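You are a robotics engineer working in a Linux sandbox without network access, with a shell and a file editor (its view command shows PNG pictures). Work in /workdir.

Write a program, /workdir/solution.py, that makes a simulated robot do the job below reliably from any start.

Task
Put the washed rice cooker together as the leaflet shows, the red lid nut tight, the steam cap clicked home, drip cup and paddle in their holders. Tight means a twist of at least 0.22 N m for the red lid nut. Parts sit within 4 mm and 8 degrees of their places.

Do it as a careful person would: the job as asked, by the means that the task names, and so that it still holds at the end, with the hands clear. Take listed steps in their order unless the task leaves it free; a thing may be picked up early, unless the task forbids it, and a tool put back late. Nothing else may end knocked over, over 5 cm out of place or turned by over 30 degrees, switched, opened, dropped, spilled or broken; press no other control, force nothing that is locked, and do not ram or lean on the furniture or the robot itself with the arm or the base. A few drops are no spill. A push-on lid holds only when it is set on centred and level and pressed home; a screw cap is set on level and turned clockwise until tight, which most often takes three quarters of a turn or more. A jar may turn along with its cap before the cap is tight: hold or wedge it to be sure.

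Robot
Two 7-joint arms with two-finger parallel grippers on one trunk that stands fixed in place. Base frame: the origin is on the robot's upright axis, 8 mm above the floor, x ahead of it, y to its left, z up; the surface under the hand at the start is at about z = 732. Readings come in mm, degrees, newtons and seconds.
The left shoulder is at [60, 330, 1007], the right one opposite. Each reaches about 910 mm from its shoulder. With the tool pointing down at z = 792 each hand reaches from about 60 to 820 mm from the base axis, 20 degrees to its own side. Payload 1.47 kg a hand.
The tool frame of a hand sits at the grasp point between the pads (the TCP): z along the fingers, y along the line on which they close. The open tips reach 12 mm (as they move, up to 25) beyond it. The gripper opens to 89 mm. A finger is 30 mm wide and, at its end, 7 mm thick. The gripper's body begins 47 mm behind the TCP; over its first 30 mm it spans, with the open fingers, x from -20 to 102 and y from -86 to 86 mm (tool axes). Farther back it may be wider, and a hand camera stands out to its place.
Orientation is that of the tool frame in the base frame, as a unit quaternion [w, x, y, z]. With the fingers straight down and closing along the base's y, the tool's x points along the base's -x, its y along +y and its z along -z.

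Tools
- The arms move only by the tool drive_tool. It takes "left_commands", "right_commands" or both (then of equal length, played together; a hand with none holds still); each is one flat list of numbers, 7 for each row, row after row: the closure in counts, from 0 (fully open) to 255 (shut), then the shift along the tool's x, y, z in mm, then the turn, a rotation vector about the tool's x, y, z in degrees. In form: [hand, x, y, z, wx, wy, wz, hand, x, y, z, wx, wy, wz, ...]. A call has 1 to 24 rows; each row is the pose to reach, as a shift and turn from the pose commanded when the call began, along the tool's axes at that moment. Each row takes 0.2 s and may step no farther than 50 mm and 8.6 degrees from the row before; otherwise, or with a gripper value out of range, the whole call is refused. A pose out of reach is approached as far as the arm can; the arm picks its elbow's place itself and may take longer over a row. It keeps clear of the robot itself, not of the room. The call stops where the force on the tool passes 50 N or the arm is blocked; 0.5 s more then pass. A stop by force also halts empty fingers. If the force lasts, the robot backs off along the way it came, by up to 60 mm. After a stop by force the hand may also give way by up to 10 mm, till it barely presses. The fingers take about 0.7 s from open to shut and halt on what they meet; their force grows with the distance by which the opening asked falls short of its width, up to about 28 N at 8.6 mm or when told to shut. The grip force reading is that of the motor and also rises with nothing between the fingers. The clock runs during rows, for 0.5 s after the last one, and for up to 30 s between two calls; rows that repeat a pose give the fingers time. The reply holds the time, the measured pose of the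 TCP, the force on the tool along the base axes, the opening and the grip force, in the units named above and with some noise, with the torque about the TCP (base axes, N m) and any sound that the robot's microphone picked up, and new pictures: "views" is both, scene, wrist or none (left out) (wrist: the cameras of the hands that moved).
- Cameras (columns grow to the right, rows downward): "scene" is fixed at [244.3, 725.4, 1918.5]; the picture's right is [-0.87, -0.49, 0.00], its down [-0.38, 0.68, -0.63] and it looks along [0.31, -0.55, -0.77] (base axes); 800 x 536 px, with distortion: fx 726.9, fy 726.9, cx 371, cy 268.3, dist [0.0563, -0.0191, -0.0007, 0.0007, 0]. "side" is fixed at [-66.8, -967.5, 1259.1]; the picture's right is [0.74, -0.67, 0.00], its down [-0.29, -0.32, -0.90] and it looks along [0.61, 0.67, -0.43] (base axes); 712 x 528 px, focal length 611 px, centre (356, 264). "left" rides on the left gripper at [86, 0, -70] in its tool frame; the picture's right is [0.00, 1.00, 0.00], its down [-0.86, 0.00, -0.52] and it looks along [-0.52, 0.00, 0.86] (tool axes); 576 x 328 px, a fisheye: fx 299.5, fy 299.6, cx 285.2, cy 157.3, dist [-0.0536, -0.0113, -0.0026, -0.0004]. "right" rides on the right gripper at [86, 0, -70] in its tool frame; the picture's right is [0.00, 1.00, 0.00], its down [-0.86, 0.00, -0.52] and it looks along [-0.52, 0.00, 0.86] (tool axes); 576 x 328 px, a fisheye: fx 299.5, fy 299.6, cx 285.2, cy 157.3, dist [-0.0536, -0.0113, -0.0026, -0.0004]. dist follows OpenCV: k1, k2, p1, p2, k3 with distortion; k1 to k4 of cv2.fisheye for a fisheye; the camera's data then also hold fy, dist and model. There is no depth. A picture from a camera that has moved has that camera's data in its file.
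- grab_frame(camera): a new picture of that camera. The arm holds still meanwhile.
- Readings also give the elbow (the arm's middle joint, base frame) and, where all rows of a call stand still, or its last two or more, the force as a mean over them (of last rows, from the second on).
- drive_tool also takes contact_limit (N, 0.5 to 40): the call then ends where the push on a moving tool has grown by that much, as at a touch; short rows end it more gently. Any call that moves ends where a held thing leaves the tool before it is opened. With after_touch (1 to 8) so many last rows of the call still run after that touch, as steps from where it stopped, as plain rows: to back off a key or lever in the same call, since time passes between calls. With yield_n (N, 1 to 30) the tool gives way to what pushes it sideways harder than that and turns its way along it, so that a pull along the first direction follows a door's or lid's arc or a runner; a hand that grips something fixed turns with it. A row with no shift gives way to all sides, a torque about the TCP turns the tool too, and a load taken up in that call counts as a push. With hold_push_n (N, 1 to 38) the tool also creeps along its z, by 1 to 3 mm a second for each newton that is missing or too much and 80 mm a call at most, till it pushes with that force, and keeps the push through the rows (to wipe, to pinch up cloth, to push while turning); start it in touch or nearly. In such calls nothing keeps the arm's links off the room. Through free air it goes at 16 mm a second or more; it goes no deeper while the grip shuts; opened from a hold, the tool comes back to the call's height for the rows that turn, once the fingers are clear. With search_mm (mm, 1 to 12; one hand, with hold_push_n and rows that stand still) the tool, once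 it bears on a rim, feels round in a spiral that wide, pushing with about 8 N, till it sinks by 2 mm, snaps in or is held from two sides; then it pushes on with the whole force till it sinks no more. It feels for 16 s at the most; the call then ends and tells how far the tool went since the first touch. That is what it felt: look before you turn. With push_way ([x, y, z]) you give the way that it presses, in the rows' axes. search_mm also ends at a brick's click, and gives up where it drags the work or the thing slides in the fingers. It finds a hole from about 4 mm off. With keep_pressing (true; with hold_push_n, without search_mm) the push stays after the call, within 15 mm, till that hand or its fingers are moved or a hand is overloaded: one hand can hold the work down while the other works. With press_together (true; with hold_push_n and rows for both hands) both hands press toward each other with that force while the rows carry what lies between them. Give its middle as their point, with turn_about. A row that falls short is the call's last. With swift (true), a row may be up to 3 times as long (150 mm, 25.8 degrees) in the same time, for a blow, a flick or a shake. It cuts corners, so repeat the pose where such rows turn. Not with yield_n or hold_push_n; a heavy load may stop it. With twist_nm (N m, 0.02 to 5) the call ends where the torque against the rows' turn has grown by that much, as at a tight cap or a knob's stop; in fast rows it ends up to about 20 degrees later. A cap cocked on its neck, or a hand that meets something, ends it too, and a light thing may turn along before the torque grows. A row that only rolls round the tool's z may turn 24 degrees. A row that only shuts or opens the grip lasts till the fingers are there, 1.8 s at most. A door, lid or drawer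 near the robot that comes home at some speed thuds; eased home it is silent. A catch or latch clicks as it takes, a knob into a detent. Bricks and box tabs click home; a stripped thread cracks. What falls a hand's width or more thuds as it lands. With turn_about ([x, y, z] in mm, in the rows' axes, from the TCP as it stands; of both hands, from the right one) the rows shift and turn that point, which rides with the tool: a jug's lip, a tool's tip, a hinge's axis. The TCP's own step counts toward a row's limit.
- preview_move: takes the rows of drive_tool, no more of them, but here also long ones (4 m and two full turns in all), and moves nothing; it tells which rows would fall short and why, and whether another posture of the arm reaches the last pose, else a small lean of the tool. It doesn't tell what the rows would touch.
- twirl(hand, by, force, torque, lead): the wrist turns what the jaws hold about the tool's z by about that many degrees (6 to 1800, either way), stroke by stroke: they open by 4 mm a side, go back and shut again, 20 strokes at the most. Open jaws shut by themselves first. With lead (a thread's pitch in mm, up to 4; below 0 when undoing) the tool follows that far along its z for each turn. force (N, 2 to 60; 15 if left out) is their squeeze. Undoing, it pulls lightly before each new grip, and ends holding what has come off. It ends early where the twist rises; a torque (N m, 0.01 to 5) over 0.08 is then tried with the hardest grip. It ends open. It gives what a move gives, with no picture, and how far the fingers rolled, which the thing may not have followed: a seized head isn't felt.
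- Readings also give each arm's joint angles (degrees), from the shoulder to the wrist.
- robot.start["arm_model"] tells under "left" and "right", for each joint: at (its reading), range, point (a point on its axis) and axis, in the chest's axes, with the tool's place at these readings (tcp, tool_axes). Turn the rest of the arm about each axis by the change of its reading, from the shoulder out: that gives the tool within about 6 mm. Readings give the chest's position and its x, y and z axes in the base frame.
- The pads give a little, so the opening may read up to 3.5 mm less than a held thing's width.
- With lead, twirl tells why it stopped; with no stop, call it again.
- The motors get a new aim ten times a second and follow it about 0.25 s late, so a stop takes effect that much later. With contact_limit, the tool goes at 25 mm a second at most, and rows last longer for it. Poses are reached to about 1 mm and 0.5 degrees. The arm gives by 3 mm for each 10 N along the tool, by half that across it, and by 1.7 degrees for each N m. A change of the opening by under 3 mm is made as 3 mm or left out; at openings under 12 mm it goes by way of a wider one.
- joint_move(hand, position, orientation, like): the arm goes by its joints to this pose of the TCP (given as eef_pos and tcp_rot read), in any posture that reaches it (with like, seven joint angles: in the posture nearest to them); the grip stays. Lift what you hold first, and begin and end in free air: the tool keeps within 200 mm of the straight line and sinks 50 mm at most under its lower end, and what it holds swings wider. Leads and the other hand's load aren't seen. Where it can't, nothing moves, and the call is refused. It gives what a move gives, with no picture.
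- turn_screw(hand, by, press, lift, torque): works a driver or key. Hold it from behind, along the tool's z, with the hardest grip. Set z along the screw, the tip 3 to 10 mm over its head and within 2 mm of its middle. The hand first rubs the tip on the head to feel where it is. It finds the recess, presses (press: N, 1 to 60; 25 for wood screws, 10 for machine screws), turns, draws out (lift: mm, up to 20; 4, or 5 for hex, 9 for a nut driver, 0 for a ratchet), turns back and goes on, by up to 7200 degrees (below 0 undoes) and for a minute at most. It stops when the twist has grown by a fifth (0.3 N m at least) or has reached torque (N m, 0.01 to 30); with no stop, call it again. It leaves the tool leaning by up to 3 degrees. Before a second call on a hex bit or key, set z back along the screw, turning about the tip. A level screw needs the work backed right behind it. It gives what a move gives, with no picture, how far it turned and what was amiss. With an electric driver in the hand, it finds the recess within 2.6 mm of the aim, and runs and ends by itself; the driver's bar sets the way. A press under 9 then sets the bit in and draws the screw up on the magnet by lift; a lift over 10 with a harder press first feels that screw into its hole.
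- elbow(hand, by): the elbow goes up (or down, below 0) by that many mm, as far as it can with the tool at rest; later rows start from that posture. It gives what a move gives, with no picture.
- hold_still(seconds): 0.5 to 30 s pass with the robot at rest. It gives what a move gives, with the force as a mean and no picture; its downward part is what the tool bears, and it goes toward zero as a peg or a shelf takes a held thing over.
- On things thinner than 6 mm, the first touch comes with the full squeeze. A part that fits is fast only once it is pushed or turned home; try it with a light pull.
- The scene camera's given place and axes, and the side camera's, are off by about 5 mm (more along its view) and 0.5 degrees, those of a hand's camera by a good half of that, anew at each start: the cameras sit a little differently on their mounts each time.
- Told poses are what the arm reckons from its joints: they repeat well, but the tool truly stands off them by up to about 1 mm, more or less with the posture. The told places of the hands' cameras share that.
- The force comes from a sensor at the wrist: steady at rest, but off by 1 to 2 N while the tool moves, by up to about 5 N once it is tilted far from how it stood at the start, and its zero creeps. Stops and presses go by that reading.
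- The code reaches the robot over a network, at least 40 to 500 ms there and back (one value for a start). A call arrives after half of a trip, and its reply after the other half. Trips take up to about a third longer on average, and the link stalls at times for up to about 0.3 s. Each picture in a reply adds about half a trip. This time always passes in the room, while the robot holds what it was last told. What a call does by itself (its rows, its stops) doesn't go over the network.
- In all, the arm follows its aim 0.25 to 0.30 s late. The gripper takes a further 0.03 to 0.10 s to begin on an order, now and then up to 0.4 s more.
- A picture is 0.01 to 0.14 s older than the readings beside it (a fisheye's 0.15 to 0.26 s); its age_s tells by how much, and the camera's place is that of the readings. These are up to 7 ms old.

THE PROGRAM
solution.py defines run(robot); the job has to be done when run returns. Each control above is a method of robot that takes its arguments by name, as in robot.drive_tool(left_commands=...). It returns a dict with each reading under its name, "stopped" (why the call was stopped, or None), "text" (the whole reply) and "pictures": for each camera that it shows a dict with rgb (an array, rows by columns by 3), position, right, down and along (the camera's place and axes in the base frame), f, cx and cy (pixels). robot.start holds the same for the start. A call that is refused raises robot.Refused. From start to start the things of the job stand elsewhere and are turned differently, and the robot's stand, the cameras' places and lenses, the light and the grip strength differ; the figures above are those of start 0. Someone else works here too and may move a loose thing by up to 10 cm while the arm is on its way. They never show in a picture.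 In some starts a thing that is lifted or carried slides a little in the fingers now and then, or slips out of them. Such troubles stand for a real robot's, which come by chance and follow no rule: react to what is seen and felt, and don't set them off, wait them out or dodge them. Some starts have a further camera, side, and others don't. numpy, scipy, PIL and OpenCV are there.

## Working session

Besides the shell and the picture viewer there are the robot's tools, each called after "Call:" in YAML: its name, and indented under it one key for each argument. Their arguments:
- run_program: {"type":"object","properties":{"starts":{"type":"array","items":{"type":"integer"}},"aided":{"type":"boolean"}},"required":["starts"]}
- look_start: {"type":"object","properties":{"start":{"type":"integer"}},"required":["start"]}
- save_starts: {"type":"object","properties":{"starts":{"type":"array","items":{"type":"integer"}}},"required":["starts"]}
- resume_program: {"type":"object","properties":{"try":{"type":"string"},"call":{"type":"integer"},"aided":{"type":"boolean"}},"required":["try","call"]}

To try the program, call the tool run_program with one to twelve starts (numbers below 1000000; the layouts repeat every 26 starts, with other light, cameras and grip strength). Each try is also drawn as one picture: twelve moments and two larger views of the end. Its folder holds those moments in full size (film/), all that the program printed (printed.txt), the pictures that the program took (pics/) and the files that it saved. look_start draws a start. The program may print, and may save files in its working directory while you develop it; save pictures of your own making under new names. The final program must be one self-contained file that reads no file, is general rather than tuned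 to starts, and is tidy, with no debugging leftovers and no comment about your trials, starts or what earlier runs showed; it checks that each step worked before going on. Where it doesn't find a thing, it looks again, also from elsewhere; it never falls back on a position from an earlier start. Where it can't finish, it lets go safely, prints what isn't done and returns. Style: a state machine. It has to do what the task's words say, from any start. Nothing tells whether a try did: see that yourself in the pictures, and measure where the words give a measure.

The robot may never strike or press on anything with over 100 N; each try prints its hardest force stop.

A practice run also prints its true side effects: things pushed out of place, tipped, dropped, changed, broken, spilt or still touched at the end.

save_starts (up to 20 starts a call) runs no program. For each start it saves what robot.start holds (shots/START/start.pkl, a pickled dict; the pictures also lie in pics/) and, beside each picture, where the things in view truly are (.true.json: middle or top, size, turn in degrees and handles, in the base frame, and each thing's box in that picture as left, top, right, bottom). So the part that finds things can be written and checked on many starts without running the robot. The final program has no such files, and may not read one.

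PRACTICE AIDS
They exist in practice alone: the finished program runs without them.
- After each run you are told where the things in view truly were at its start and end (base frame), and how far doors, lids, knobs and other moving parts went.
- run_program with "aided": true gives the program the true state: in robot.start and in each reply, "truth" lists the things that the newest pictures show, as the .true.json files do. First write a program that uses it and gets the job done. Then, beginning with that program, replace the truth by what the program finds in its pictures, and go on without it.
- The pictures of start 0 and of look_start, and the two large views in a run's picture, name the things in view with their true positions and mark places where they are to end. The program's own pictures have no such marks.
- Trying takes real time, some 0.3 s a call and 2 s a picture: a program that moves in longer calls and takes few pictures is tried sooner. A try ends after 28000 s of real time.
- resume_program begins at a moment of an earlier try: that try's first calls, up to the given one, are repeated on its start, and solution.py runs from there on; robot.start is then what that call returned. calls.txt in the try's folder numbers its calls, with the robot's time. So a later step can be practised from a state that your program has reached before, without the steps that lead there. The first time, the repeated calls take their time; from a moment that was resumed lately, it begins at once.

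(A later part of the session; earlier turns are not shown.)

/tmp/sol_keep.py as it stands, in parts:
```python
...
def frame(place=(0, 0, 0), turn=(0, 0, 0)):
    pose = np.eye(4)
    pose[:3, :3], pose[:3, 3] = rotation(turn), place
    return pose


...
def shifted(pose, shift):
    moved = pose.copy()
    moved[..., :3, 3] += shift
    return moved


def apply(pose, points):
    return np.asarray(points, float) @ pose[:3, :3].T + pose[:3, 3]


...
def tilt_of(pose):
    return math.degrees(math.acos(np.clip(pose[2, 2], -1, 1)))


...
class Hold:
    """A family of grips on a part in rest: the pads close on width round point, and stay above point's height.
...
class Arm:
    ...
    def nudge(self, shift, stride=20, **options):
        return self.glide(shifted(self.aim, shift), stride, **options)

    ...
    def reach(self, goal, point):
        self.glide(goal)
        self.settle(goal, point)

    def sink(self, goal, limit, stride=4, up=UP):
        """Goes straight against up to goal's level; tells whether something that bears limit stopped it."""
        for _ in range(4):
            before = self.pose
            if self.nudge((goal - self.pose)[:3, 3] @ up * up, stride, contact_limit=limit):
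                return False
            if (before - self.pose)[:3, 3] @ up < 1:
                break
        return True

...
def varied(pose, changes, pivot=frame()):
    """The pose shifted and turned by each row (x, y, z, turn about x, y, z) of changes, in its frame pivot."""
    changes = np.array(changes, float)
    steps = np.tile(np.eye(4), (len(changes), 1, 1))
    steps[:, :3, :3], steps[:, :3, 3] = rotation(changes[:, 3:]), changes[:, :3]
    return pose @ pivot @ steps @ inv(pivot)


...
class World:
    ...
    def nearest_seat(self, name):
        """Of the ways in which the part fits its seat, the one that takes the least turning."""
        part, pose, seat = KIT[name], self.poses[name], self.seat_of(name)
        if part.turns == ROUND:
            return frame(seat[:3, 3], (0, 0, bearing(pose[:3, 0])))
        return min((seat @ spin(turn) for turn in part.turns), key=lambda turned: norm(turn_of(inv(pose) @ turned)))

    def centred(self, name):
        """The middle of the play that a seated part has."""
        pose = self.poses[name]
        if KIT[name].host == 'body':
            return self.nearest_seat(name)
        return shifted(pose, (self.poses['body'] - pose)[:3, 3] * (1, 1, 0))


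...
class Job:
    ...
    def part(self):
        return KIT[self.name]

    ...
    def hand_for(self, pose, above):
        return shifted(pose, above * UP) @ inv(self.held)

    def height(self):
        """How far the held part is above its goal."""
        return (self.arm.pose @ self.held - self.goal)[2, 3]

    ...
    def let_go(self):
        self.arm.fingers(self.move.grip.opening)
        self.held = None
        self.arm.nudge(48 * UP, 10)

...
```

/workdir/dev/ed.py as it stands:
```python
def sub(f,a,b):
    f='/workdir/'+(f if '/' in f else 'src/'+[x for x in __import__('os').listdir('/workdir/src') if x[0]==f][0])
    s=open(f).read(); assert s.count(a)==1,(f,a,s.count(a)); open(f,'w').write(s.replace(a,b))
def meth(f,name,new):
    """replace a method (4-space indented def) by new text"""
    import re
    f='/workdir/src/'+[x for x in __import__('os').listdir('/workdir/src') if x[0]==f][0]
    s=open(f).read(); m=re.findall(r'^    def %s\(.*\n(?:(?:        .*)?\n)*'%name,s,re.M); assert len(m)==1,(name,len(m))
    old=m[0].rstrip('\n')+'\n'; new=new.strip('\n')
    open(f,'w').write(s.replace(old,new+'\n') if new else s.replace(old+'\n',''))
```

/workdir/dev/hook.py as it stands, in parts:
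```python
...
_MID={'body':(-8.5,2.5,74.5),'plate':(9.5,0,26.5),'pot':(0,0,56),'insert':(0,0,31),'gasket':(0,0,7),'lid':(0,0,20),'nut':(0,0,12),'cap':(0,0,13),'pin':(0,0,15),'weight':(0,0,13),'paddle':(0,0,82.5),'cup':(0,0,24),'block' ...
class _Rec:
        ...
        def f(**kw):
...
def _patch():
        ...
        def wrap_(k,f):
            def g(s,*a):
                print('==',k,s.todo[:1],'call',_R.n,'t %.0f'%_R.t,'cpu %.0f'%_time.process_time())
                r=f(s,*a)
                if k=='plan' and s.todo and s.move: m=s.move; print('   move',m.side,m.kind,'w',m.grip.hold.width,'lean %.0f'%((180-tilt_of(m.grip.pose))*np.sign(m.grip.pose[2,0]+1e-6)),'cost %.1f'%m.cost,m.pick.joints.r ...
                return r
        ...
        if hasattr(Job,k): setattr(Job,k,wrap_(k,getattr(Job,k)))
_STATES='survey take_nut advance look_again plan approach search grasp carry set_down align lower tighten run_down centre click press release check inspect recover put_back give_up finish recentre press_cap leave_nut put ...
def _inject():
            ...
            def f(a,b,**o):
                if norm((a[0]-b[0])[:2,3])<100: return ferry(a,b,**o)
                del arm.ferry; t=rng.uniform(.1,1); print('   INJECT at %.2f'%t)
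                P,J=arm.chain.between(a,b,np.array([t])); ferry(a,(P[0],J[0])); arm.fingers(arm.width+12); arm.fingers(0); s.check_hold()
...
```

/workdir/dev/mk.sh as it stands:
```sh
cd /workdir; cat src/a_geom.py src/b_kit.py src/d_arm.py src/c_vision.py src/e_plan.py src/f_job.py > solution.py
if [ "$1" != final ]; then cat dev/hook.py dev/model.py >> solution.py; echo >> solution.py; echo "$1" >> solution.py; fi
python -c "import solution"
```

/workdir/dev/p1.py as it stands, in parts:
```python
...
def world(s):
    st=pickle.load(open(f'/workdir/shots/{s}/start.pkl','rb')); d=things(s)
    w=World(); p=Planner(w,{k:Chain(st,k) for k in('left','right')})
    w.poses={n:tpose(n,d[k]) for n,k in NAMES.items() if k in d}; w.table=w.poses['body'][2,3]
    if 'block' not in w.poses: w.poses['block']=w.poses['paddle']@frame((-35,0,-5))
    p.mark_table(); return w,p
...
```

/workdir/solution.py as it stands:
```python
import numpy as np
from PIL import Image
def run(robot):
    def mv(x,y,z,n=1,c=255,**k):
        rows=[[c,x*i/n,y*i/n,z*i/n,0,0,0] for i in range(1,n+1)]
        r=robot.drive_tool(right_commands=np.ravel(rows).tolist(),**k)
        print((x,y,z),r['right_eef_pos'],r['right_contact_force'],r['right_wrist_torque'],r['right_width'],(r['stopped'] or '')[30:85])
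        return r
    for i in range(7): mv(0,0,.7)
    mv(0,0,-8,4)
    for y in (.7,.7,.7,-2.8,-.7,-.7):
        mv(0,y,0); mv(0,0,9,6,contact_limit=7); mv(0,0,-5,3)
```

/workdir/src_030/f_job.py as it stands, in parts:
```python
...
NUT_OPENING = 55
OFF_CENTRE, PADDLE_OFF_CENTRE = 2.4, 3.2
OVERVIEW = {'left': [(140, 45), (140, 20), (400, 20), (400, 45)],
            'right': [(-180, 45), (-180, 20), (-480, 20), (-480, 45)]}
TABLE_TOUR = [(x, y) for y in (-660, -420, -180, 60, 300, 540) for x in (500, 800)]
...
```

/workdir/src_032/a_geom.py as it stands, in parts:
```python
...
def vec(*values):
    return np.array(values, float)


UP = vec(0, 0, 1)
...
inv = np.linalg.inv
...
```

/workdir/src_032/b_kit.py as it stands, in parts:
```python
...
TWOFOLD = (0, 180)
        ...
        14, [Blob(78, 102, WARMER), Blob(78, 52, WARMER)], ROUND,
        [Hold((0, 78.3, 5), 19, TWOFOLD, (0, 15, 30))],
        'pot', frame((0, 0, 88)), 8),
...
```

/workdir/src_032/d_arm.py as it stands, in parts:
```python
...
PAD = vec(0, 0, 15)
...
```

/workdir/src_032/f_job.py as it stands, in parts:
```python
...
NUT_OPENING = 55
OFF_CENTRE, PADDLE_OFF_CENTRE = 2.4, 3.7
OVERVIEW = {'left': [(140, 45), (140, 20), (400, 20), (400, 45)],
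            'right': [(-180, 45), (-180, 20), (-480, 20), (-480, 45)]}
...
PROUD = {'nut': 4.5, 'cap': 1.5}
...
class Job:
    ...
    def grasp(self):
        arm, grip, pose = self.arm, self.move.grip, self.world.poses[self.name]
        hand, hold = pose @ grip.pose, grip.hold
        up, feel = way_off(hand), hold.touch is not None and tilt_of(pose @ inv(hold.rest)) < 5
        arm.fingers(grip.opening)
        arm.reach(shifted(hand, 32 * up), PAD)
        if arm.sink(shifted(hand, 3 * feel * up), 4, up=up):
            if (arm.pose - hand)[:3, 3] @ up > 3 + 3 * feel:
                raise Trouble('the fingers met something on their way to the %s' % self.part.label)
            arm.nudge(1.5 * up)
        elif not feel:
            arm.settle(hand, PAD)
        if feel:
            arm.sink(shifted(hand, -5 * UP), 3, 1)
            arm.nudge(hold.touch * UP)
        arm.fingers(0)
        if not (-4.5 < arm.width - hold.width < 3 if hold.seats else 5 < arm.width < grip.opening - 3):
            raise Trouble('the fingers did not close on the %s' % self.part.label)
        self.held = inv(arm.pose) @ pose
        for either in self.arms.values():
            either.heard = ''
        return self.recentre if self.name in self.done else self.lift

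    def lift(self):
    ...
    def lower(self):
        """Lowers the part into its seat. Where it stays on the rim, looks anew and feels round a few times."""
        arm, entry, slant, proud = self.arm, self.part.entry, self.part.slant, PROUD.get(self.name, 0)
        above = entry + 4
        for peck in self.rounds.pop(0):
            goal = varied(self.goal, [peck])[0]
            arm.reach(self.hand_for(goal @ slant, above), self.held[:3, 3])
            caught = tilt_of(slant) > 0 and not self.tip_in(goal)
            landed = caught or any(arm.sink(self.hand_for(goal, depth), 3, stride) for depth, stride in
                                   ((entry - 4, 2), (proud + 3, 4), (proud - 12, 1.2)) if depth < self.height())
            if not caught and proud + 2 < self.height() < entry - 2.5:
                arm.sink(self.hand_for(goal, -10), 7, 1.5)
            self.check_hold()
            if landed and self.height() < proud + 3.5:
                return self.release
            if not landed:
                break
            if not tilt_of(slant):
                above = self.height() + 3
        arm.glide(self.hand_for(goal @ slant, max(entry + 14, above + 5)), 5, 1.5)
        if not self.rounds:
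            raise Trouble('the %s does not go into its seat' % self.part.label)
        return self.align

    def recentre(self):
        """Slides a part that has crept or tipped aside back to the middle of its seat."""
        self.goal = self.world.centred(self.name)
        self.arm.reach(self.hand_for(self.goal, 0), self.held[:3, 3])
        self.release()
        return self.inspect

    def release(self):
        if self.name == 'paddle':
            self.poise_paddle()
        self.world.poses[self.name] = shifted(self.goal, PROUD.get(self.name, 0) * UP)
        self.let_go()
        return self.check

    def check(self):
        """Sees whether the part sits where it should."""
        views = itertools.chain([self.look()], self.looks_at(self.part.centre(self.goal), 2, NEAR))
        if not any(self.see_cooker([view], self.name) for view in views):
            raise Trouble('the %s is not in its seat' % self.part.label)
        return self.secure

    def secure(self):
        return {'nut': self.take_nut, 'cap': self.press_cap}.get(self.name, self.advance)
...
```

```bash
cd /workdir; cp /tmp/sol_keep.py solution.py; for s in 54 56 60; do echo "### $s"; awk '/^== lower \[.paddle/{p=1} /^== plan \[.cup/{p=0} p' runs/032_start$s/printed.txt | grep -v " J \[\|^== \(plan\|appr\|adv\|rel\)\|sight body\|is in place" | sed -e 's/stopped in row.*changed.*/TOUCH/; s/  */ /g; s/contact_limit/cl/; s/\. / /g' | cut -c1-150 | head -48; done
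```

```text
### 54
== lower ['paddle'] call 448 t 825 cpu 27
 .449 r [255 23.4 -0.2 12.1 0.3 -0.3 0.2] [ 651.7 -316.3 938.4] F [-0.2 -0.4 0.1] T0.04 w 20.4 
 .450 r [255 0.4 0.6 -0.5 -0 -0 -0 ] [ 650.9 -317.2 938.2] F [-0.1 -0.7 -0.3] T0.05 w 20.4 
 .451 r [255 7.1 -0 3.5 -0 -0 0 ] {'cl': 3} [ 650.8 -317.2 930 ] F [-0.1 -0.4 -0.4] T0.07 w 20.4 
 .452 r [255 30.3 -0.1 14.9 -0 -0 0 ] {'cl': 3} [ 650.8 -316.7 896.2] F [-0.1 0.1 -0.1] T0.05 w 20.4 
 .453 r [255 13.4 -0.1 6.6 -0 -0 0 ] {'cl': 3} [ 650.7 -316.7 894.1] F [0 0 0.6] T0.04 w 20.4 TOUCH
 .454 r [255 11.5 -0 5.7 0 0 0 ] {'cl': 3} [ 650.8 -316.8 894.1] F [0 0.1 0.6] T0.05 w 20.4 TOUCH
 .455 r [255 1.7 -0.4 -3.7 0 -1.1 0.2] [ 650.4 -321.5 893.3] F [-0.4 0.2 -0.1] T0.01 w 20.4 
 .456 r [255 -0.8 -0.1 0.2 0.2 0.2 0 ] [ 650.3 -320.7 894.3] F [-0.3 0.7 -0.5] T0.06 w 20.4 
 .457 r [157 0 0 0 0 -0 0.] [ 650.6 -321.2 894.5] F [-0.5 -0.2 -0.1] T0.01 w 34.4 
 .458 r [157 -43.3 0.1 -20.7 -0 -0 0 ] [ 650.7 -321.1 942.5] F [-0.2 -0.1 -0.1] T0.04 w 34.4 
== check ['paddle'] call 458 t 842 cpu 27
 hunt paddle 0.76 err [ 0.2 -0.1 -0.1] yaw -0.3 tilt 2.2/2
== inspect ['paddle'] call 460 t 843 cpu 28
 .463 r [ 0 0 -0 0 0 0 0.] [ 645.5 -298.3 1016.5] F [-0.9 -0.3 -0.8] T-0.01 w 88.8 
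 hunt paddle 0.87 err [-0.1 0.6 0.6] yaw -0.1 tilt 2.4/2
 move right seat w 20 lean 0 cost 1.3 [ 2 26 0 90 3 64 -82.] [ 3 26 0 89 -0 64 -79.]
 track approach paddle 0.92 d [-0.5 0.6 -0.1] [0 0 0.2] err [-0.6 1.2 0.5] yaw 0.1 tilt 2.4/2 | prior err [-0.1 0.6 0.6] yaw -0.1 tilt 2.4/2
== grasp ['paddle'] call 474 t 871 cpu 29
 .475 r [157 0 0 0 0 -0 -0.] [ 653 -301.7 990.3] F [-0.3 -0.7 -0.7] T-0.02 w 34.0 
 .476 r [157 -0 -0.6 38.1 0 0 -0.2] [ 652.5 -299.4 952.8] F [-0.6 -0.4 -0.7] T-0.02 w 34.0 
 .477 r [157 -0.4 0.4 0.2 0 0 0 ] [ 654 -300.3 952.5] F [-0.3 -0.5 -0.4] T-0.02 w 34.0 
 .478 r [157 0.2 -0.6 0 0 0 0 ] [ 652.3 -299.7 952.5] F [-0.4 -0.4 -0.4] T-0.02 w 34.0 
 .479 r [157 -0.1 0.3 0 0 0 0 ] [ 652.4 -299.8 952.4] F [-0.6 -0.3 -0.5] T-0.02 w 34.0 
 .480 r [157 -0 0.3 -0 0 0 0 ] [ 653.8 -300.3 952.3] F [-0.7 -0.5 -0.6] T-0.02 w 34.0 
 .481 r [157 0.2 -0.4 -0.1 0 0 0 ] [ 652.4 -300 952.7] F [-0.7 -0.5 -0.6] T-0.02 w 34.0 
 .482 r [157 -1.4 0 32.2 0 0 0 ] {'cl': 4} [ 653 -299.7 920.1] F [-0.4 -0.4 -0.8] T-0.02 w 34.0 
 .483 r [255 0 0 0 0 0 0.] [ 653 -299.7 920.1] F [-0.3 -0.4 -1 ] T-0.02 w 20.8 
== recentre ['paddle'] call 483 t 884 cpu 29
 .484 r [255 6.4 0.8 1 0 -2.2 0.4] [ 654.5 -294.1 920.3] F [-0.4 -1.4 1.6] T-0.02 w 20.8 
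 .485 r [255 -4.4 0 -1.4 0 1 -0 ] [ 653.9 -297.9 921.6] F [-0.6 0.7 -0.6] T0.01 w 20.8 
 .486 r [255 -0.1 0.1 0.7 -0 -0.3 -0 ] [ 654.9 -297.7 920.8] F [-0.1 1.7 -0.5] T0.04 w 20.8 
 .487 r [255 -0.5 -0.3 0 0 -0 -0 ] [ 654.7 -297.8 920.7] F [ 0.3 1.9 -0.5] T0.05 w 20.8 
 .488 r [255 -0.1 -0.3 -0 -0 -0.1 0.1] [ 654.7 -297.8 920.7] F [ 0.3 2.3 -0.5] T0.05 w 20.8 
 .489 r [255 -0.1 -0.3 -0 -0 -0.1 0.1] [ 653.3 -297 920.9] F [ 0.7 3 -0.4] T0.08 w 20.8 
 .490 r [255 -0.3 0.2 0.1 -0 -0 -0 ] [ 653.5 -297.1 920.9] F [ 0.3 2.9 -0.7] T0.07 w 20.8 
 .491 r [157 -0 -0 -0 -0 0 -0.] [ 653.3 -298.3 919.7] F [ 0 -0.4 -0.6] T-0.03 w 33.6 
 .492 r [157 0.5 0.1 -48 -0 0 -0 ] [ 653.1 -298.8 968.3] F [-0.1 0 -0.7] T-0.03 w 33.6 
== inspect ['paddle'] call 492 t 896 cpu 29
 .494 r [ 0 0 0 0 -0 0 0.] [ 645.7 -297.2 1015.5] F [-0.9 -0.3 -0.8] T0.00 w 88.4 
 hunt paddle 0.90 err [ 0.1 -0.2 0.5] yaw -0.4 tilt 2.1/2
### 56
== lower ['paddle'] call 390 t 619 cpu 27
 .391 r [255 23.7 -0.6 11.9 -0 -0.6 -0.6] [ 645.7 -387.8 951.1] F [ 0.3 -0.3 0 ] T0.08 w 20.5 
 .392 r [255 0.7 1.3 -0.2 0 0 0 ] [ 644.5 -388.4 950.4] F [ 0.2 -0.2 0 ] T0.06 w 20.5 
 .393 r [255 -0.2 0.2 0.3 0 0 -0 ] [ 644 -387.4 950.3] F [ 0.1 -0.2 0 ] T0.06 w 20.5 
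 .394 r [255 -0 -0.2 -0.2 0 0 -0 ] [ 644.1 -387.6 950.3] F [ 0 -0.2 0 ] T0.03 w 20.5 
 .395 r [255 7.1 0.1 3.5 -0 0 -0 ] {'cl': 3} [ 644 -387.4 942 ] F [ 0.2 -0.2 -0.1] T0.07 w 20.5 
 .396 r [255 30.1 0.2 14.9 -0 0 -0 ] {'cl': 3} [ 644 -388 908.5] F [ 0.3 -0.2 -0.1] T0.09 w 20.5 
 .397 r [255 13.6 0.1 6.7 0 0 0 ] {'cl': 3} [ 644.1 -388 906 ] F [ 0.4 -0.3 0.7] T0.07 w 20.5 TOUCH
 .398 r [255 11.3 0.1 5.6 -0 -0 -0 ] {'cl': 3} [ 644.1 -388.1 906 ] F [ 0.2 -0.3 1 ] T0.08 w 20.5 TOUCH
 .399 r [255 1.8 -0.1 -3.7 -0 -1.1 -0 ] [ 643.6 -391.2 905.8] F [ 0.6 0.1 -0.3] T0.10 w 20.5 
 .400 r [255 0.2 0.1 -0.8 0 0.3 0.3] [ 643 -392.6 906.1] F [ 0.3 0.2 -0.2] T0.08 w 20.5 
 .401 r [255 -0.1 -0.4 0.3 -0 0 -0 ] [ 643 -392.5 906.3] F [ 0.3 0.2 -0.1] T0.06 w 20.5 
 .402 r [255 0 -0.4 0.3 -0 0 -0 ] [ 644.3 -392.1 906.1] F [ 0.3 0 -0.1] T0.07 w 20.5 
 .403 r [255 0.1 0.2 -0.1 -0 0 -0 ] [ 644.2 -392.1 906.1] F [ 0.3 0 -0.1] T0.07 w 20.5 
 .404 r [157 0 -0 0 -0 0 -0.] [ 644.3 -392.1 906.2] F [0.4 0 0.2] T0.08 w 34.3 
 .405 r [157 -43.3 -0.2 -20.7 -0 0 -0 ] [ 644 -392.6 953.4] F [ 0.1 -0.3 0.1] T0.04 w 34.3 
== check ['paddle'] call 405 t 636 cpu 27
 hunt paddle 0.75 err [ 0.3 0.1 -0.4] yaw 0.1 tilt 2.7/3
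== inspect ['paddle'] call 407 t 637 cpu 27
 .410 r [ 0 0 0 0 0 -0 0.] [ 641.9 -368.4 1027.9] F [-0.2 -0.1 0 ] T0.03 w 88.9 
 hunt paddle 0.85 err [ 0.5 1 -0.7] yaw -0.1 tilt 3.2/3
 move right seat w 20 lean 0 cost 1.4 [ -5 25 0 90 3 65 -85.] [ -3 25 0 90 -0 65 -81.]
 track approach paddle 1.00 d [-0.6 0.1 -0.2] [-0 0 0.5] err [-0 1.1 -0.9] yaw 0.4 tilt 3.2/3 | prior err [ 0.5 1 -0.7] yaw -0.1 tilt 3.2/3
== grasp ['paddle'] call 421 t 660 cpu 28
 .422 r [157 -0 0 0 -0 0 0.] [ 649.6 -374.5 1001.5] F [-0.5 0 0.1] T0.03 w 34.1 
 .423 r [157 -0.8 -0.5 38.2 0 -0 -0.5] [ 648.8 -372.6 964 ] F [-0.4 -0.1 0.3] T0.03 w 34.1 
 .424 r [157 -0.1 0.4 0.8 -0 -0 -0 ] [ 650.3 -373.2 961.9] F [-0.1 0.2 -0.1] T0.03 w 34.1 
 .425 r [157 0.2 -0.7 -0.6 -0 -0 -0 ] [ 648.6 -372.6 963.1] F [-0.3 0.1 0 ] T0.03 w 34.1 
 .426 r [157 -0 0.3 0.1 -0 -0 -0 ] [ 648.7 -372.7 963.3] F [-0.3 0.2 0.1] T0.03 w 34.1 
 .427 r [157 0 0.3 0.2 -0 -0 -0 ] [ 650 -372.3 962.1] F [-0.3 -0.1 -0.1] T0.03 w 34.1 
 .428 r [157 -0.3 -0.3 -0.5 -0 -0 -0 ] [ 648.7 -372.9 963.4] F [-0.8 0 0 ] T0.02 w 34.1 
 .429 r [157 -1.8 0 32.4 -0 -0 -0 ] {'cl': 4} [ 648.9 -372.8 930.4] F [-0.6 0.2 0.2] T0.02 w 34.1 
 .430 r [255 0 0 0 -0 -0 -0.] [ 648.9 -372.8 930.4] F [-0.5 0.3 0.1] T0.03 w 21.1 
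== recentre ['paddle'] call 430 t 670 cpu 28
 .431 r [255 8.2 -1.6 0.8 0.1 -3.4 0.4] [ 648.9 -365.3 930.5] F [-0.5 0.2 0.8] T0.04 w 20.9 
 .432 r [255 0.9 -0 0.2 0 -0 0 ] [ 649.5 -363.6 930.6] F [-0.5 0 0.3] T0.03 w 20.9 
 .433 r [255 -0.4 -0.2 0.2 0 -0 0 ] [ 649.5 -363.7 930.6] F [-0.8 0.1 2.2] T0.03 w 20.9 
 .434 r [255 -0.4 -0 0.2 0 -0 0 ] [ 649.3 -364.5 930.6] F [0 0.6 2.4] T0.02 w 20.9 
 .435 r [255 -0.3 -0.1 0.2 0 -0 0 ] [ 649.4 -364.2 930.6] F [0.1 0.4 2.6] T0.02 w 20.9 
 .436 r [255 -0.2 -0.1 0.2 0 -0 0 ] [ 649.4 -364.3 930.6] F [0 0.4 2.6] T0.02 w 20.9 
 .437 r [255 -4.1 0.5 -1.8 -0 1 -0 ] [ 648.9 -368.8 931.3] F [-0.4 1.7 0.2] T0.06 w 20.9 
 .438 r [255 -0.1 -0.7 0.2 0 -0 -0 ] [ 648.1 -368.6 931.8] F [0 2.1 0 ] T0.08 w 20.9 
 .439 r [255 -0.1 0.2 0.4 0.2 -0.1 0.1] [ 647.9 -369 932 ] F [0.6 2.7 0 ] T0.10 w 20.9 
 .440 r [255 0.1 0.2 0.5 0 -0.2 -0.1] [ 648.5 -369.2 930.6] F [0.3 2.6 0.1] T0.10 w 20.9 
 .441 r [255 0.2 -0.1 -0.2 -0.1 -0.1 -0 ] [ 648.5 -369.3 930.5] F [0.4 2.7 0.1] T0.10 w 20.9 
 .442 r [255 0.2 -0.1 -0.3 -0.1 -0.1 -0 ] [ 648.5 -367.9 930.5] F [0 2.9 0.1] T0.12 w 20.9 
 .443 r [157 0 0 0 -0 -0 0.] [ 648.1 -369 930.7] F [-0.4 -0.2 0 ] T0.03 w 34.1 
 .444 r [157 0.1 -0.1 -48 -0 -0 0 ] [ 648.1 -368.6 978.1] F [-0.2 0 0 ] T0.05 w 34.1 
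### 60
== lower ['paddle'] call 480 t 857 cpu 30
 .481 r [255 23.3 -0.8 10.4 -0.1 0.9 0.3] [ 659.3 -336.9 942.9] F [-0.2 0.7 0.2] T-0.03 w 20.4 
 .482 r [255 -0.5 -0.3 -0.7 0 0 0 ] [ 659.6 -338 943.7] F [-0.3 0.5 0.1] T-0.03 w 20.4 
 .483 r [255 -0.2 0.1 0.2 0 0 0 ] [ 659.6 -338 943.8] F [-0.3 0.6 0.1] T-0.03 w 20.4 
 .484 r [255 -0.1 0.1 0.2 -0 0 0 ] [ 659.6 -338 943.8] F [-0.2 0.5 0.1] T-0.02 w 20.4 
 .485 r [255 -0.1 0.1 0.2 -0 0 -0 ] [ 659.1 -336.9 943.6] F [-0.2 0.5 0 ] T0.00 w 20.4 
 .486 r [255 0 -0.3 -0.3 -0 0 -0 ] [ 660.6 -337.8 943.7] F [-0.1 0.6 0.1] T0.00 w 20.4 
 .487 r [255 7.1 -0.1 3.5 -0 0 -0 ] {'cl': 3} [ 660.3 -337.8 935.4] F [-0.2 0.7 0.1] T-0.01 w 20.4 
 .488 r [255 30.1 -0.4 14.9 -0 0 -0 ] {'cl': 3} [ 660.2 -337.3 901.9] F [-0.4 0.5 0.1] T-0.04 w 20.4 
 .489 r [255 13.5 -0.2 6.7 -0 0 -0 ] {'cl': 3} [ 660.3 -337.4 898.9] F [-0.1 0.6 0.9] T0.00 w 20.4 TOUCH
 .490 r [255 10.9 -0.1 5.3 0 0 0 ] {'cl': 3} [ 660.3 -337.5 898.9] F [-0.2 0.6 1.1] T-0.01 w 20.4 TOUCH
 .491 r [255 1.7 0.7 -3.8 0 -0.9 0.2] [ 658.7 -339.8 898.4] F [1 3.1 0.5] T-0.10 w 20.4 
 .492 r [255 0.1 -0.5 -1.4 0.1 0.2 -0.1] [ 658.6 -341 899.1] F [-0.1 3.2 -0.5] T-0.11 w 20.4 
 .493 r [255 0.2 -0.3 -0.2 -0 0.2 -0.1] [ 659.6 -342.2 899.8] F [-0.3 3.1 0.6] T-0.07 w 20.4 
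 .494 r [255 0.4 0.4 0.3 -0 0 -0 ] [ 658.6 -342.3 898.7] F [0.5 2.7 0.9] T-0.01 w 20.4 
 .495 r [255 -0.4 -0.2 0.4 -0 0 0 ] [ 658.7 -342.3 898.6] F [0.6 2.5 0.3] T0.02 w 20.4 
 .496 r [255 -0.4 -0.1 0.3 -0 -0.1 -0.1] [ 658.8 -342 899.3] F [-0.2 1.7 0 ] T-0.03 w 20.4 
 .497 r [157 0 0 -0 0 0 0.] [ 658.8 -342 899.3] F [-0.3 0.7 0.4] T-0.03 w 34.3 
 .498 r [157 -43.3 0.3 -20.8 0 0 0 ] [ 658.8 -341.9 947.3] F [-0.4 0.4 0.1] T-0.03 w 34.3 
== check ['paddle'] call 498 t 881 cpu 30
 hunt paddle 0.81 err [-0.1 -0.9 0.7] yaw 0.4 tilt 3.0/3
== inspect ['paddle'] call 500 t 882 cpu 30
 .503 r [ 0 0 0 0 -0 0 -0.] [ 653.3 -317.2 1020.1] F [-0.3 0.4 0.3] T-0.04 w 88.7 
 hunt paddle 0.84 err [-0.2 0.3 -1 ] yaw 0.2 tilt 3.2/3
 move right seat w 20 lean 0 cost 1.4 [ -0 27 0 88 3 64 -83.] [ 2 28 0 87 -0 65 -79.]
 track approach paddle 0.94 d [-0.1 -1.3 0 ] [ 0 0 -0.1] err [-0.3 -1 -1 ] yaw 0.2 tilt 3.2/3 | prior err [-0.2 0.3 -1 ] yaw 0.2 tilt 3.2/3
== grasp ['paddle'] call 514 t 910 cpu 31
 .515 r [157 0 0 0 -0 -0 0.] [ 660.6 -322.1 991.4] F [-0.2 0.6 0.3] T-0.01 w 34.0 
 .516 r [157 -2 0.1 37.9 -0 -0 0.1] [ 661.1 -322.2 954.2] F [-0.2 0.6 0.4] T-0.01 w 34.0 
 .517 r [157 -1.8 0 32.3 0 -0 0 ] {'cl': 4} [ 661.1 -322.1 921.1] F [-0.3 0.7 0.4] T-0.01 w 34.0 
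 .518 r [255 0 0 0 -0 -0 0.] [ 661.1 -322.1 921.4] F [-0.4 0.7 0.7] T-0.01 w 20.7 
== recentre ['paddle'] call 518 t 917 cpu 31
 .519 r [255 9.4 -0.5 0.1 -0.2 -3.2 0.1] [ 662.4 -313.2 921.7] F [-0.1 0.5 0.7] T-0.01 w 20.7 
 .520 r [255 0.7 -0.8 -0.3 0 -0 0 ] [ 661.6 -312 921.7] F [-0.3 0.7 0.4] T-0.01 w 20.7 
 .521 r [255 -5.1 0.8 0.2 0 1 0 ] [ 661.4 -316.5 921.8] F [-0.3 1 0.5] T-0.01 w 20.7 
 .522 r [255 -0.5 0 -0.3 0 -0 0 ] [ 661.5 -318 921.5] F [-0.3 0.9 0.4] T-0.03 w 20.7 
 .523 r [255 0.4 -0.1 -0.4 0 -0 0 ] [ 661.1 -317.2 922.6] F [-0.1 0.5 -0.1] T-0.02 w 20.7 
 .524 r [157 -0 -0 0 0 -0 0.] [ 661.2 -317.3 922.6] F [-0.1 0.7 0.2] T-0.01 w 33.7 
 .525 r [157 0.8 0.1 -48 0 -0 0 ] [ 661 -317.5 970.6] F [-0.2 0.5 0.1] T-0.01 w 33.7 
== inspect ['paddle'] call 525 t 925 cpu 31
 .527 r [ 0 -0 0 0 -0 0 0.] [ 653.4 -315.8 1018.1] F [-0.4 0.4 0.2] T-0.03 w 88.7 
 hunt paddle 0.89 err [-0.2 -0.5 -0.9] yaw 0.3 tilt 2.6/3
 move right seat w 20 lean 0 cost 1.3 [ -0 27 0 88 3 64 -82.] [ 2 28 0 87 -0 65 -79.]
 track approach paddle 0.90 d [-0.2 -0.7 0 ] [-0 0 0.] err [-0.4 -1.1 -0.9] yaw 0.3 tilt 2.6/3 | prior err [-0.2 -0.5 -0.9] yaw 0.3 tilt 2.6/3
== grasp ['paddle'] call 538 t 950 cpu 32
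 .539 r [157 0 0 -0 0 0 -0.] [ 661 -321.5 991.6] F [0 0.5 0.6] T-0.01 w 34.0 
 .540 r [157 -1.3 -0.1 37.9 0 0 -0 ] [ 660.9 -320.3 953.8] F [0.1 0.6 0.6] T-0.01 w 34.0 
 .541 r [157 -1.5 -0 31.7 -0 -0 0 ] {'cl': 4} [ 661 -320.4 922 ] F [-0.3 0.7 0.5] T-0.01 w 34.0 
```

```bash
cd /workdir/dev; cat > /tmp/e.py <<'EOF'
from ed import *
sub('b',"[Hold((0, 78.3, 5), 19, TWOFOLD, (0, 15, 30))]","[Hold((0, 78.3, 6.7), 19, TWOFOLD, (0, 15, 30))]")
sub('f',"arm.sink(self.hand_for(goal, -10), 7, 1.5)","arm.sink(self.hand_for(goal, proud - 1), 7, 1.5)")
sub('f','''            if landed and self.height() < proud + 3.5:
                return self.release
''','''            if landed and self.height() < proud + 3.5:
                return self.poise if self.name == 'paddle' else self.release
''')
sub('f','''        return self.recentre if self.name in self.done else self.lift
''','''        if self.name in self.done:
            return self.poise if self.name == 'paddle' else self.recentre
        return self.lift
''')
meth('f','poise_paddle','')
meth('f','recentre','''
    def recentre(self):
        """Slides a part that has crept aside back to the middle of its seat."""
        self.goal = self.world.centred(self.name)
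        self.arm.reach(self.hand_for(self.goal, 0), self.held[:3, 3])
        return self.release

    def poise(self):
        """The paddle does not stand by itself, so it is laid against a wall of its holder, all but upright."""
        seat, mouth = self.world.nearest_seat('paddle'), frame(self.part.entry * UP)
        now = inv(seat) @ self.arm.pose @ self.held
        if self.name in self.done:
            side, wall = np.sign(now[0, 2]), (now @ mouth)[0, 3]
        else:
            side = np.sign((seat - self.world.poses['body'])[:3, 3] @ seat[:3, 0])
            wall = PADDLE_PLAY * side
        self.goal = varied(seat, [(wall, 0, now[2, 3], 0, side * PADDLE_LEAN, 0)], mouth)[0]
        pressed = varied(self.goal, [(0, 0, 0, 0, -side, 0)], frame(apply(inv(self.held), PAD)))[0]
        self.arm.nudge(1.5 * UP)
        self.arm.reach(self.hand_for(pressed, 1.2), PAD)
        return self.release
''')
meth('f','release','''
    def release(self):
        self.world.poses[self.name] = shifted(self.goal, PROUD.get(self.name, 0) * UP)
        self.let_go()
        return self.inspect if self.name in self.done else self.check
''')
sub('f',"OFF_CENTRE, PADDLE_OFF_CENTRE = 2.4, 3.7\n","OFF_CENTRE, PADDLE_OFF_CENTRE = 2.4, 3.2\nPADDLE_PLAY, PADDLE_LEAN = 2, 1.1\n")
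sub('dev/hook.py',"put_aside turn_cup'","put_aside turn_cup poise'")
sub('dev/hook.py',"""                r=f(s,*a)
""","""                n0=s.todo[0] if s.todo else None; r=f(s,*a)
                if k=='inspect':
                    q=inv(s.world.poses['body'])@s.world.poses[n0]; T=_R.T; B=frame(T['body']['centre'],(0,0,T['body']['yaw']+90))@frame(-vec(*_MID['body'])) if T else None
                    print('   INSP',n0,'est',apply(q,_MID[n0])[:2],'tilt %.1f'%tilt_of(q),'true',T and apply(inv(B),T[n0]['centre'])[:2],T and T[n0]['tilt'])
""")
EOF
PYTHONPATH=. python /tmp/e.py; cd ..; bash dev/mk.sh "_ONLY=['paddle']; RECENTRE['paddle']='paddle'; PADDLE_OFF_CENTRE=0"
```

```text
(no output)
```

Call:
run_program:
  starts: [50,54,55,60]
  aided: true

```text
start 50: the program ran to its end; ended at 327 s after 176 calls; force stops 0; side effects: none; picture: runs/034_start50/film.png
truly, at the start (base frame, mm): rice cooker body middle [709.0, -108.0, 819.0], turned -89.0 degrees; inner pot middle [824.0, 177.0, 800.0], turned -107.0 degrees; steaming insert middle [604.0, 144.0, 775.0], turned -86.0 degrees; grey sealing gasket middle [581.0, -387.0, 751.0], turned -75.0 degrees; steel pressure plate middle [825.0, -363.0, 771.0], turned -90.0 degrees; cream lid shell middle [683.0, -609.0, 764.0], turned -88.0 degrees; pressure weight middle [641.0, 269.0, 758.0], turned -76.0 degrees; red float pin middle [509.0, 387.0, 764.0], turned -95.0 degrees; drip cup middle [891.0, -491.0, 768.0], turned -98.0 degrees; rice paddle middle [580.0, 355.0, 832.0], turned -95.0 degrees; red lid nut middle [461.0, 217.0, 756.0], turned -93.0 degrees; black steam cap middle [510.0, 342.0, 767.0], turned -95.0 degrees
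truly, at the end (base frame, mm): rice cooker body middle [709.0, -108.0, 819.0], turned -89.0 degrees; inner pot middle [824.0, 177.0, 800.0], turned -107.0 degrees; steaming insert middle [604.0, 144.0, 775.0], turned -86.0 degrees; grey sealing gasket middle [581.0, -387.0, 751.0], turned -75.0 degrees; steel pressure plate middle [825.0, -363.0, 771.0], turned -90.0 degrees; cream lid shell middle [683.0, -609.0, 764.0], turned -88.0 degrees; pressure weight middle [641.0, 269.0, 758.0], turned -76.0 degrees; red float pin middle [509.0, 387.0, 764.0], turned -95.0 degrees; drip cup middle [891.0, -491.0, 768.0], turned -98.0 degrees; rice paddle middle [718.0, -243.0, 857.0], turned 1.0 degrees; red lid nut middle [461.0, 217.0, 756.0], turned -93.0 degrees; black steam cap middle [510.0, 342.0, 767.0], turned -95.0 degrees; draining block middle [546.0, 358.0, 765.0], turned -95.0 degrees
--------------------------------------------------------------------------------------------------------------------------------------------------------------------------------------------------------------------------------------------------------------------------------------------------------------------------------------------------------------------------------------------------------------------------------------------------------------------------------------------------------------------------------------------------------------------------------------------------------------------------------------------------------------------------------------------------------------------------------------------------------------------------------------------------------------------------------------------------------------------------------------------------------------------------------------------------------------------------------------------------------------------------------------------------------------------------------------------------------------------------------------------------------------------------------------------------------------------------------------------------------------------------------------------------------------------------------------------------------------------------------------------------------------------------------------------------------------------------------------------------------------------------------------------------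-------------------------------------------------------------------------------------------------------------------------------------------------------------------------------------------------------------------------------------------------------------------------------------------------------------------------------------------------------------------------------------------------------------------------------------------------------------------------------------------------------------------------------------------------------------------------------------------------------------------------------------------------------------------------------------------------------------------------------------------------------------------------------------------------------------------------------------------------------------------------------------------------------------------------------------------------------------------------------------------------------------------------------------------------

start 54: the program ran to its end; ended at 206 s after 98 calls; force stops 0; side effects: none; picture: runs/034_start54/film.png
truly, at the start (base frame, mm): rice cooker body middle [662.0, -161.0, 810.0], turned -97.0 degrees; inner pot middle [917.0, 109.0, 791.0], turned -78.0 degrees; steaming insert middle [692.0, 68.0, 766.0], turned -97.0 degrees; grey sealing gasket middle [506.0, -419.0, 742.0], turned -106.0 degrees; steel pressure plate middle [810.0, -452.0, 762.0], turned -97.0 degrees; cream lid shell middle [584.0, -658.0, 755.0], turned -93.0 degrees; pressure weight middle [755.0, 161.0, 748.0], turned -107.0 degrees; red float pin middle [622.0, 324.0, 755.0], turned -78.0 degrees; drip cup middle [768.0, -633.0, 759.0], turned -79.0 degrees;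 rice paddle middle [699.0, 315.0, 823.0], turned -78.0 degrees; red lid nut middle [555.0, 138.0, 747.0], turned -66.0 degrees; black steam cap middle [636.0, 281.0, 758.0], turned -78.0 degrees; draining block middle [666.0, 308.0, 756.0], turned -78.0 degrees
truly, at the end (base frame, mm): rice cooker body middle [662.0, -161.0, 810.0], turned -97.0 degrees; inner pot middle [917.0, 109.0, 791.0], turned -78.0 degrees; steaming insert middle [692.0, 68.0, 766.0], turned -97.0 degrees; grey sealing gasket middle [506.0, -419.0, 742.0], turned -106.0 degrees; steel pressure plate middle [810.0, -452.0, 762.0], turned -97.0 degrees; cream lid shell middle [584.0, -658.0, 755.0], turned -93.0 degrees; pressure weight middle [755.0, 161.0, 748.0], turned -107.0 degrees; red float pin middle [622.0, 324.0, 755.0], turned -78.0 degrees; drip cup middle [768.0, -633.0, 759.0], turned -79.0 degrees; rice paddle middle [699.0, 315.0, 823.0], turned -78.0 degrees; red lid nut middle [555.0, 138.0, 747.0], turned -66.0 degrees; black steam cap middle [636.0, 281.0, 758.0], turned -78.0 degrees
---------------------------------------------------------------------------------------------------------------------------------------------------------------------------------------------------------------------------------------------------------------------------------------------------------------------------------------------------------------------------------------------------------------------------------------------------------------------------------------------------------------------------------------------------------------------------------------------------------------------------------------------------------------------------------------------------------------------------------------------------------------------------------------------------------------------------------------------------------------------------------------------------------------------------------------------------------------------------------------------------------------------------------------------------------------------------------------------------------------------------------------------------------------------------------------------------------------------------------------------------------------------------------------------------------------------------------------------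------------------------------------------------------------------------------------------------------------------------------------------------------------------------------------------------------------------------------------------------------------------------------------------------------------------------------------------------------------------------------------------------------------------------------------------------------------------------------------------------------------------------------------------------------------------------------------------------------------------------------------------------------------------------------------------------------------------------------------------------------------------------------------------------------------------------------------------------------------------------------------------------------------------------------------------------------------------------------------------------------------------------------------------------------------------------------------------------------------------------------------------------------------------------------------------------------------------------------------------------------

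start 55: the program ran to its end; ended at 407 s after 221 calls; force stops 0; side effects: none; picture: runs/034_start55/film.png
truly, at the start (base frame, mm): rice cooker body middle [674.0, -238.0, 817.0], turned -98.0 degrees; inner pot middle [835.0, 19.0, 799.0], turned -99.0 degrees; steaming insert middle [614.0, 25.0, 774.0], turned -106.0 degrees; grey sealing gasket middle [469.0, -468.0, 750.0], turned -101.0 degrees; steel pressure plate middle [776.0, -526.0, 769.0], turned -99.0 degrees; cream lid shell middle [514.0, -705.0, 763.0], turned -100.0 degrees; pressure weight middle [693.0, 123.0, 756.0], turned -71.0 degrees; red float pin middle [602.0, 288.0, 763.0], turned -95.0 degrees; drip cup middle [690.0, -666.0, 767.0], turned -73.0 degrees; rice paddle middle [674.0, 257.0, 830.0], turned -95.0 degrees; red lid nut middle [539.0, 179.0, 755.0], turned -109.0 degrees; black steam cap middle [604.0, 243.0, 766.0], turned -95.0 degrees
truly, at the end (base frame, mm): rice cooker body middle [674.0, -238.0, 817.0], turned -98.0 degrees; inner pot middle [835.0, 19.0, 799.0], turned -99.0 degrees; steaming insert middle [614.0, 25.0, 774.0], turned -106.0 degrees; grey sealing gasket middle [469.0, -468.0, 750.0], turned -101.0 degrees; steel pressure plate middle [776.0, -526.0, 769.0], turned -99.0 degrees; cream lid shell middle [514.0, -705.0, 763.0], turned -100.0 degrees; pressure weight middle [693.0, 123.0, 756.0], turned -71.0 degrees; red float pin middle [602.0, 288.0, 763.0], turned -95.0 degrees; drip cup middle [690.0, -666.0, 767.0], turned -73.0 degrees; rice paddle middle [664.0, -374.0, 855.0], turned -8.0 degrees; red lid nut middle [539.0, 179.0, 755.0], turned -109.0 degrees; black steam cap middle [604.0, 243.0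, 766.0], turned -95.0 degrees
-----------------------------------------------------------------------------------------------------------------------------------------------------------------------------------------------------------------------------------------------------------------------------------------------------------------------------------------------------------------------------------------------------------------------------------------------------------------------------------------------------------------------------------------------------------------------------------------------------------------------------------------------------------------------------------------------------------------------------------------------------------------------------------------------------------------------------------------------------------------------------------------------------------------------------------------------------------------------------------------------------------------------------------------------------------------------------------------------------------------------------------------------------------------------------------------------------------------------------------------------------------------------------------------------------------------------------------------------------------------------------------------------------------------------------------------------------------------------------------------------------------------------------------------------------------------------------------------------------------------------------------------------------------------------------------------------------------------------------------------------------------------------------------------------------------------------------------------------------------------------------------------------------------------------------------------------------------------------------------------------------------------------------------------------------------------------------------------------------------------------------------------------------------------------------------------------------------------------------------------------------------------------------------------------------------------------------------------------------------------------------------------------------------------------------------------------------------------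----------------------------------------------------------------------------------------------------------------------------------

start 60: the program ran to its end; ended at 201 s after 98 calls; force stops 0; side effects: none; picture: runs/034_start60/film.png
truly, at the start (base frame, mm): rice cooker body middle [674.0, -181.0, 813.0], turned -99.0 degrees; inner pot middle [882.0, 106.0, 795.0], turned -86.0 degrees; steaming insert middle [633.0, 65.0, 770.0], turned -108.0 degrees; grey sealing gasket middle [579.0, -421.0, 746.0], turned -104.0 degrees; steel pressure plate middle [787.0, -467.0, 765.0], turned -95.0 degrees; cream lid shell middle [601.0, -660.0, 759.0], turned -81.0 degrees; pressure weight middle [749.0, 206.0, 752.0], turned -98.0 degrees; red float pin middle [567.0, 340.0, 759.0], turned -99.0 degrees; drip cup middle [772.0, -629.0, 763.0], turned -70.0 degrees; rice paddle middle [636.0, 303.0, 826.0], turned -99.0 degrees; red lid nut middle [628.0, 194.0, 751.0], turned -70.0 degrees; black steam cap middle [565.0, 294.0, 762.0], turned -99.0 degrees; draining block middle [603.0, 309.0, 760.0], turned -99.0 degrees
truly, at the end (base frame, mm): rice cooker body middle [674.0, -181.0, 813.0], turned -99.0 degrees; inner pot middle [882.0, 106.0, 795.0], turned -86.0 degrees; steaming insert middle [633.0, 65.0, 770.0], turned -108.0 degrees; grey sealing gasket middle [579.0, -421.0, 746.0], turned -104.0 degrees; steel pressure plate middle [787.0, -467.0, 765.0], turned -95.0 degrees; cream lid shell middle [601.0, -660.0, 759.0], turned -81.0 degrees; pressure weight middle [749.0, 206.0, 752.0], turned -98.0 degrees; red float pin middle [567.0, 340.0, 759.0], turned -99.0 degrees; drip cup middle [772.0, -629.0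, 763.0], turned -70.0 degrees; rice paddle middle [636.0, 303.0, 826.0], turned -99.0 degrees; red lid nut middle [628.0, 194.0, 751.0], turned -70.0 degrees; black steam cap middle [565.0, 294.0, 762.0], turned -99.0 degrees; draining block middle [603.0, 309.0, 760.0], turned -99.0 degrees
------------------------------------------------------------------------------------------------------------------------------------------------------------------------------------------------------------------------------------------------------------------------------------------------------------------------------------------------------------------------------------------------------------------------------------------------------------------------------------------------------------------------------------------------------------------------------------------------------------------------------------------------------------------------------------------------------------------------------------------------------------------------------------------------------------------------------------------------------------------------------------------------------------------------------------------------------------------------------------------------------------------------------------------------------------------------------------------------------------------------------------------------------------------------------------------------------------------------------------------------------------------------------------------------------------------------------------------------------------------------------------------------------------------------------------------------------------------------------------------------------------------------------------------------------------------------------------------------------------------------------------------------------------------------------------------------------------------------------------------------------------------------------------------------------------------------------------------------------------------------------------------------------------------------------------------------------------------------------------------------------------------------------------------------------------------------------------------------------------------------------------------------------------------------------------------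---------------------------------------------------------------------------------------------------------------------------------------------------------------------------------------------------------------------------------------------------------------------------------------------------------------------------------------------------------------------------------------------------------
```

```bash
cd /workdir; grep -h "INSP\|Trouble\|Error\|^END" runs/034*/printed.txt | cut -c1-150; tail -n 14 runs/034_start54/printed.txt | cut -c1-160
```

```text
   INSP paddle est [  -0.5 -132.4] tilt 1.7 true [  -1.9 -132.6] 2
   INSP paddle est [   0.1 -132.4] tilt 1.2 true [  -0.9 -132.7] 1
   INSP paddle est [   1.1 -133.2] tilt 2.0 true [   0.1 -133.7] 2
   INSP paddle est [  -0.4 -132.8] tilt 1.6 true [  -1.9 -132.6] 2
END [] t326 pot 308.4/0 insert 281.3/0 gasket 332.1/0 plate 300.7/0 lid 519.1/0 nut 447.1/0 cap 568.3/0 pin 515.5/0 weight 433.2/0 paddle 3.3/2 cup 54
Trouble: no grip found for the rice paddle
Trouble: no grip found for the rice paddle
Trouble: no grip found for the rice paddle
Trouble: no grip found for the rice paddle
Trouble: no grip found for the rice paddle
Trouble: no grip found for the rice paddle
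Trouble: no grip found for the rice paddle
Trouble: no grip found for the rice paddle
END ['paddle'] t206 pot 370.1/0 insert 236.8/0 gasket 326.8/0 plate 340.5/0 lid 520.1/0 nut 362.9/0 cap 519.9/0 pin 464.6/0 weight 373.4/0 paddle 610.
Trouble: the fingers did not close on the rice paddle
   INSP paddle est [   0.3 -134.4] tilt 3.4 true [   0.7 -134.6] 3
   INSP paddle est [   0.2 -133.2] tilt 1.7 true [   0.5 -133.6] 2
   INSP paddle est [   0.3 -133.6] tilt 2.5 true [   0.5 -133.6] 2
   INSP paddle est [  -0.3 -133.4] tilt 2.2 true [   0.5 -133.6] 2
END [] t406 pot 304.2/0 insert 278.0/0 gasket 334.3/0 plate 323.2/0 lid 512.4/0 nut 473.6/0 cap 562.4/0 pin 509.3/0 weight 410.1/0 paddle 3.6/2 cup 55
Trouble: no grip found for the rice paddle
Trouble: no grip found for the rice paddle
Trouble: no grip found for the rice paddle
Trouble: no grip found for the rice paddle
Trouble: no grip found for the rice paddle
Trouble: no grip found for the rice paddle
Trouble: no grip found for the rice paddle
Trouble: no grip found for the rice paddle
END ['paddle'] t200 pot 354.7/0 insert 257.5/0 gasket 285.5/0 plate 324.2/0 lid 502.0/0 nut 416.3/0 cap 563.7/0 pin 513.3/0 weight 433.1/0 paddle 617.
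      .90 l J [ 29   9  -2 122 -71  55 118]  [599.6 220.4 955.8] F [0.3 0.1 0.6] T-0.01 w 88.8 
      .93 l J [ -24    9   -1  121   71   55 -118]  [604.5 417.  955.6] F [0.1 0.2 0.4] T-0.02 w 88.8 
   track follow block 0.98 d [0.6 0.  0.8] [ 0.  0. -0.] err [-0.3  1.   1.7] yaw 0.3 tilt 0.0/0 | prior err [-0.9  0.9  0.9] yaw 0.4 tilt 0.0/0
   hunt paddle 0.00 err [ -45.9 -620.2   24.6] yaw 70.8 tilt 8.0/1
   hunt paddle 0.80 err [-0.6  0.9  0.9] yaw 0.3 tilt 1.1/1
== plan ['paddle'] call 95 t 198 cpu 26
Trouble: no grip found for the rice paddle
== recover ['paddle'] call 95 t 198 cpu 27
      .96 l [  0.   36.9   0.  -25.8  -0.   -0.    0. ]  [ 604.1  416.3 1001.4] F [0.  0.2 0.4] T-0.03 w 88.8 
== finish ['paddle'] call 96 t 202 cpu 27
      .97 l J [-21 -39   0 139   0  60  -1]  [ 400.1  460.  1080.4] F [0.1 0.2 0.6] T-0.04 w 88.8 
Not done: rice paddle
END ['paddle'] t206 pot 370.1/0 insert 236.8/0 gasket 326.8/0 plate 340.5/0 lid 520.1/0 nut 362.9/0 cap 519.9/0 pin 464.6/0 weight 373.4/0 paddle 610.7/1 cup 60
----------------------------------------------------------------------------------------------------------------------------------------------------------------
```

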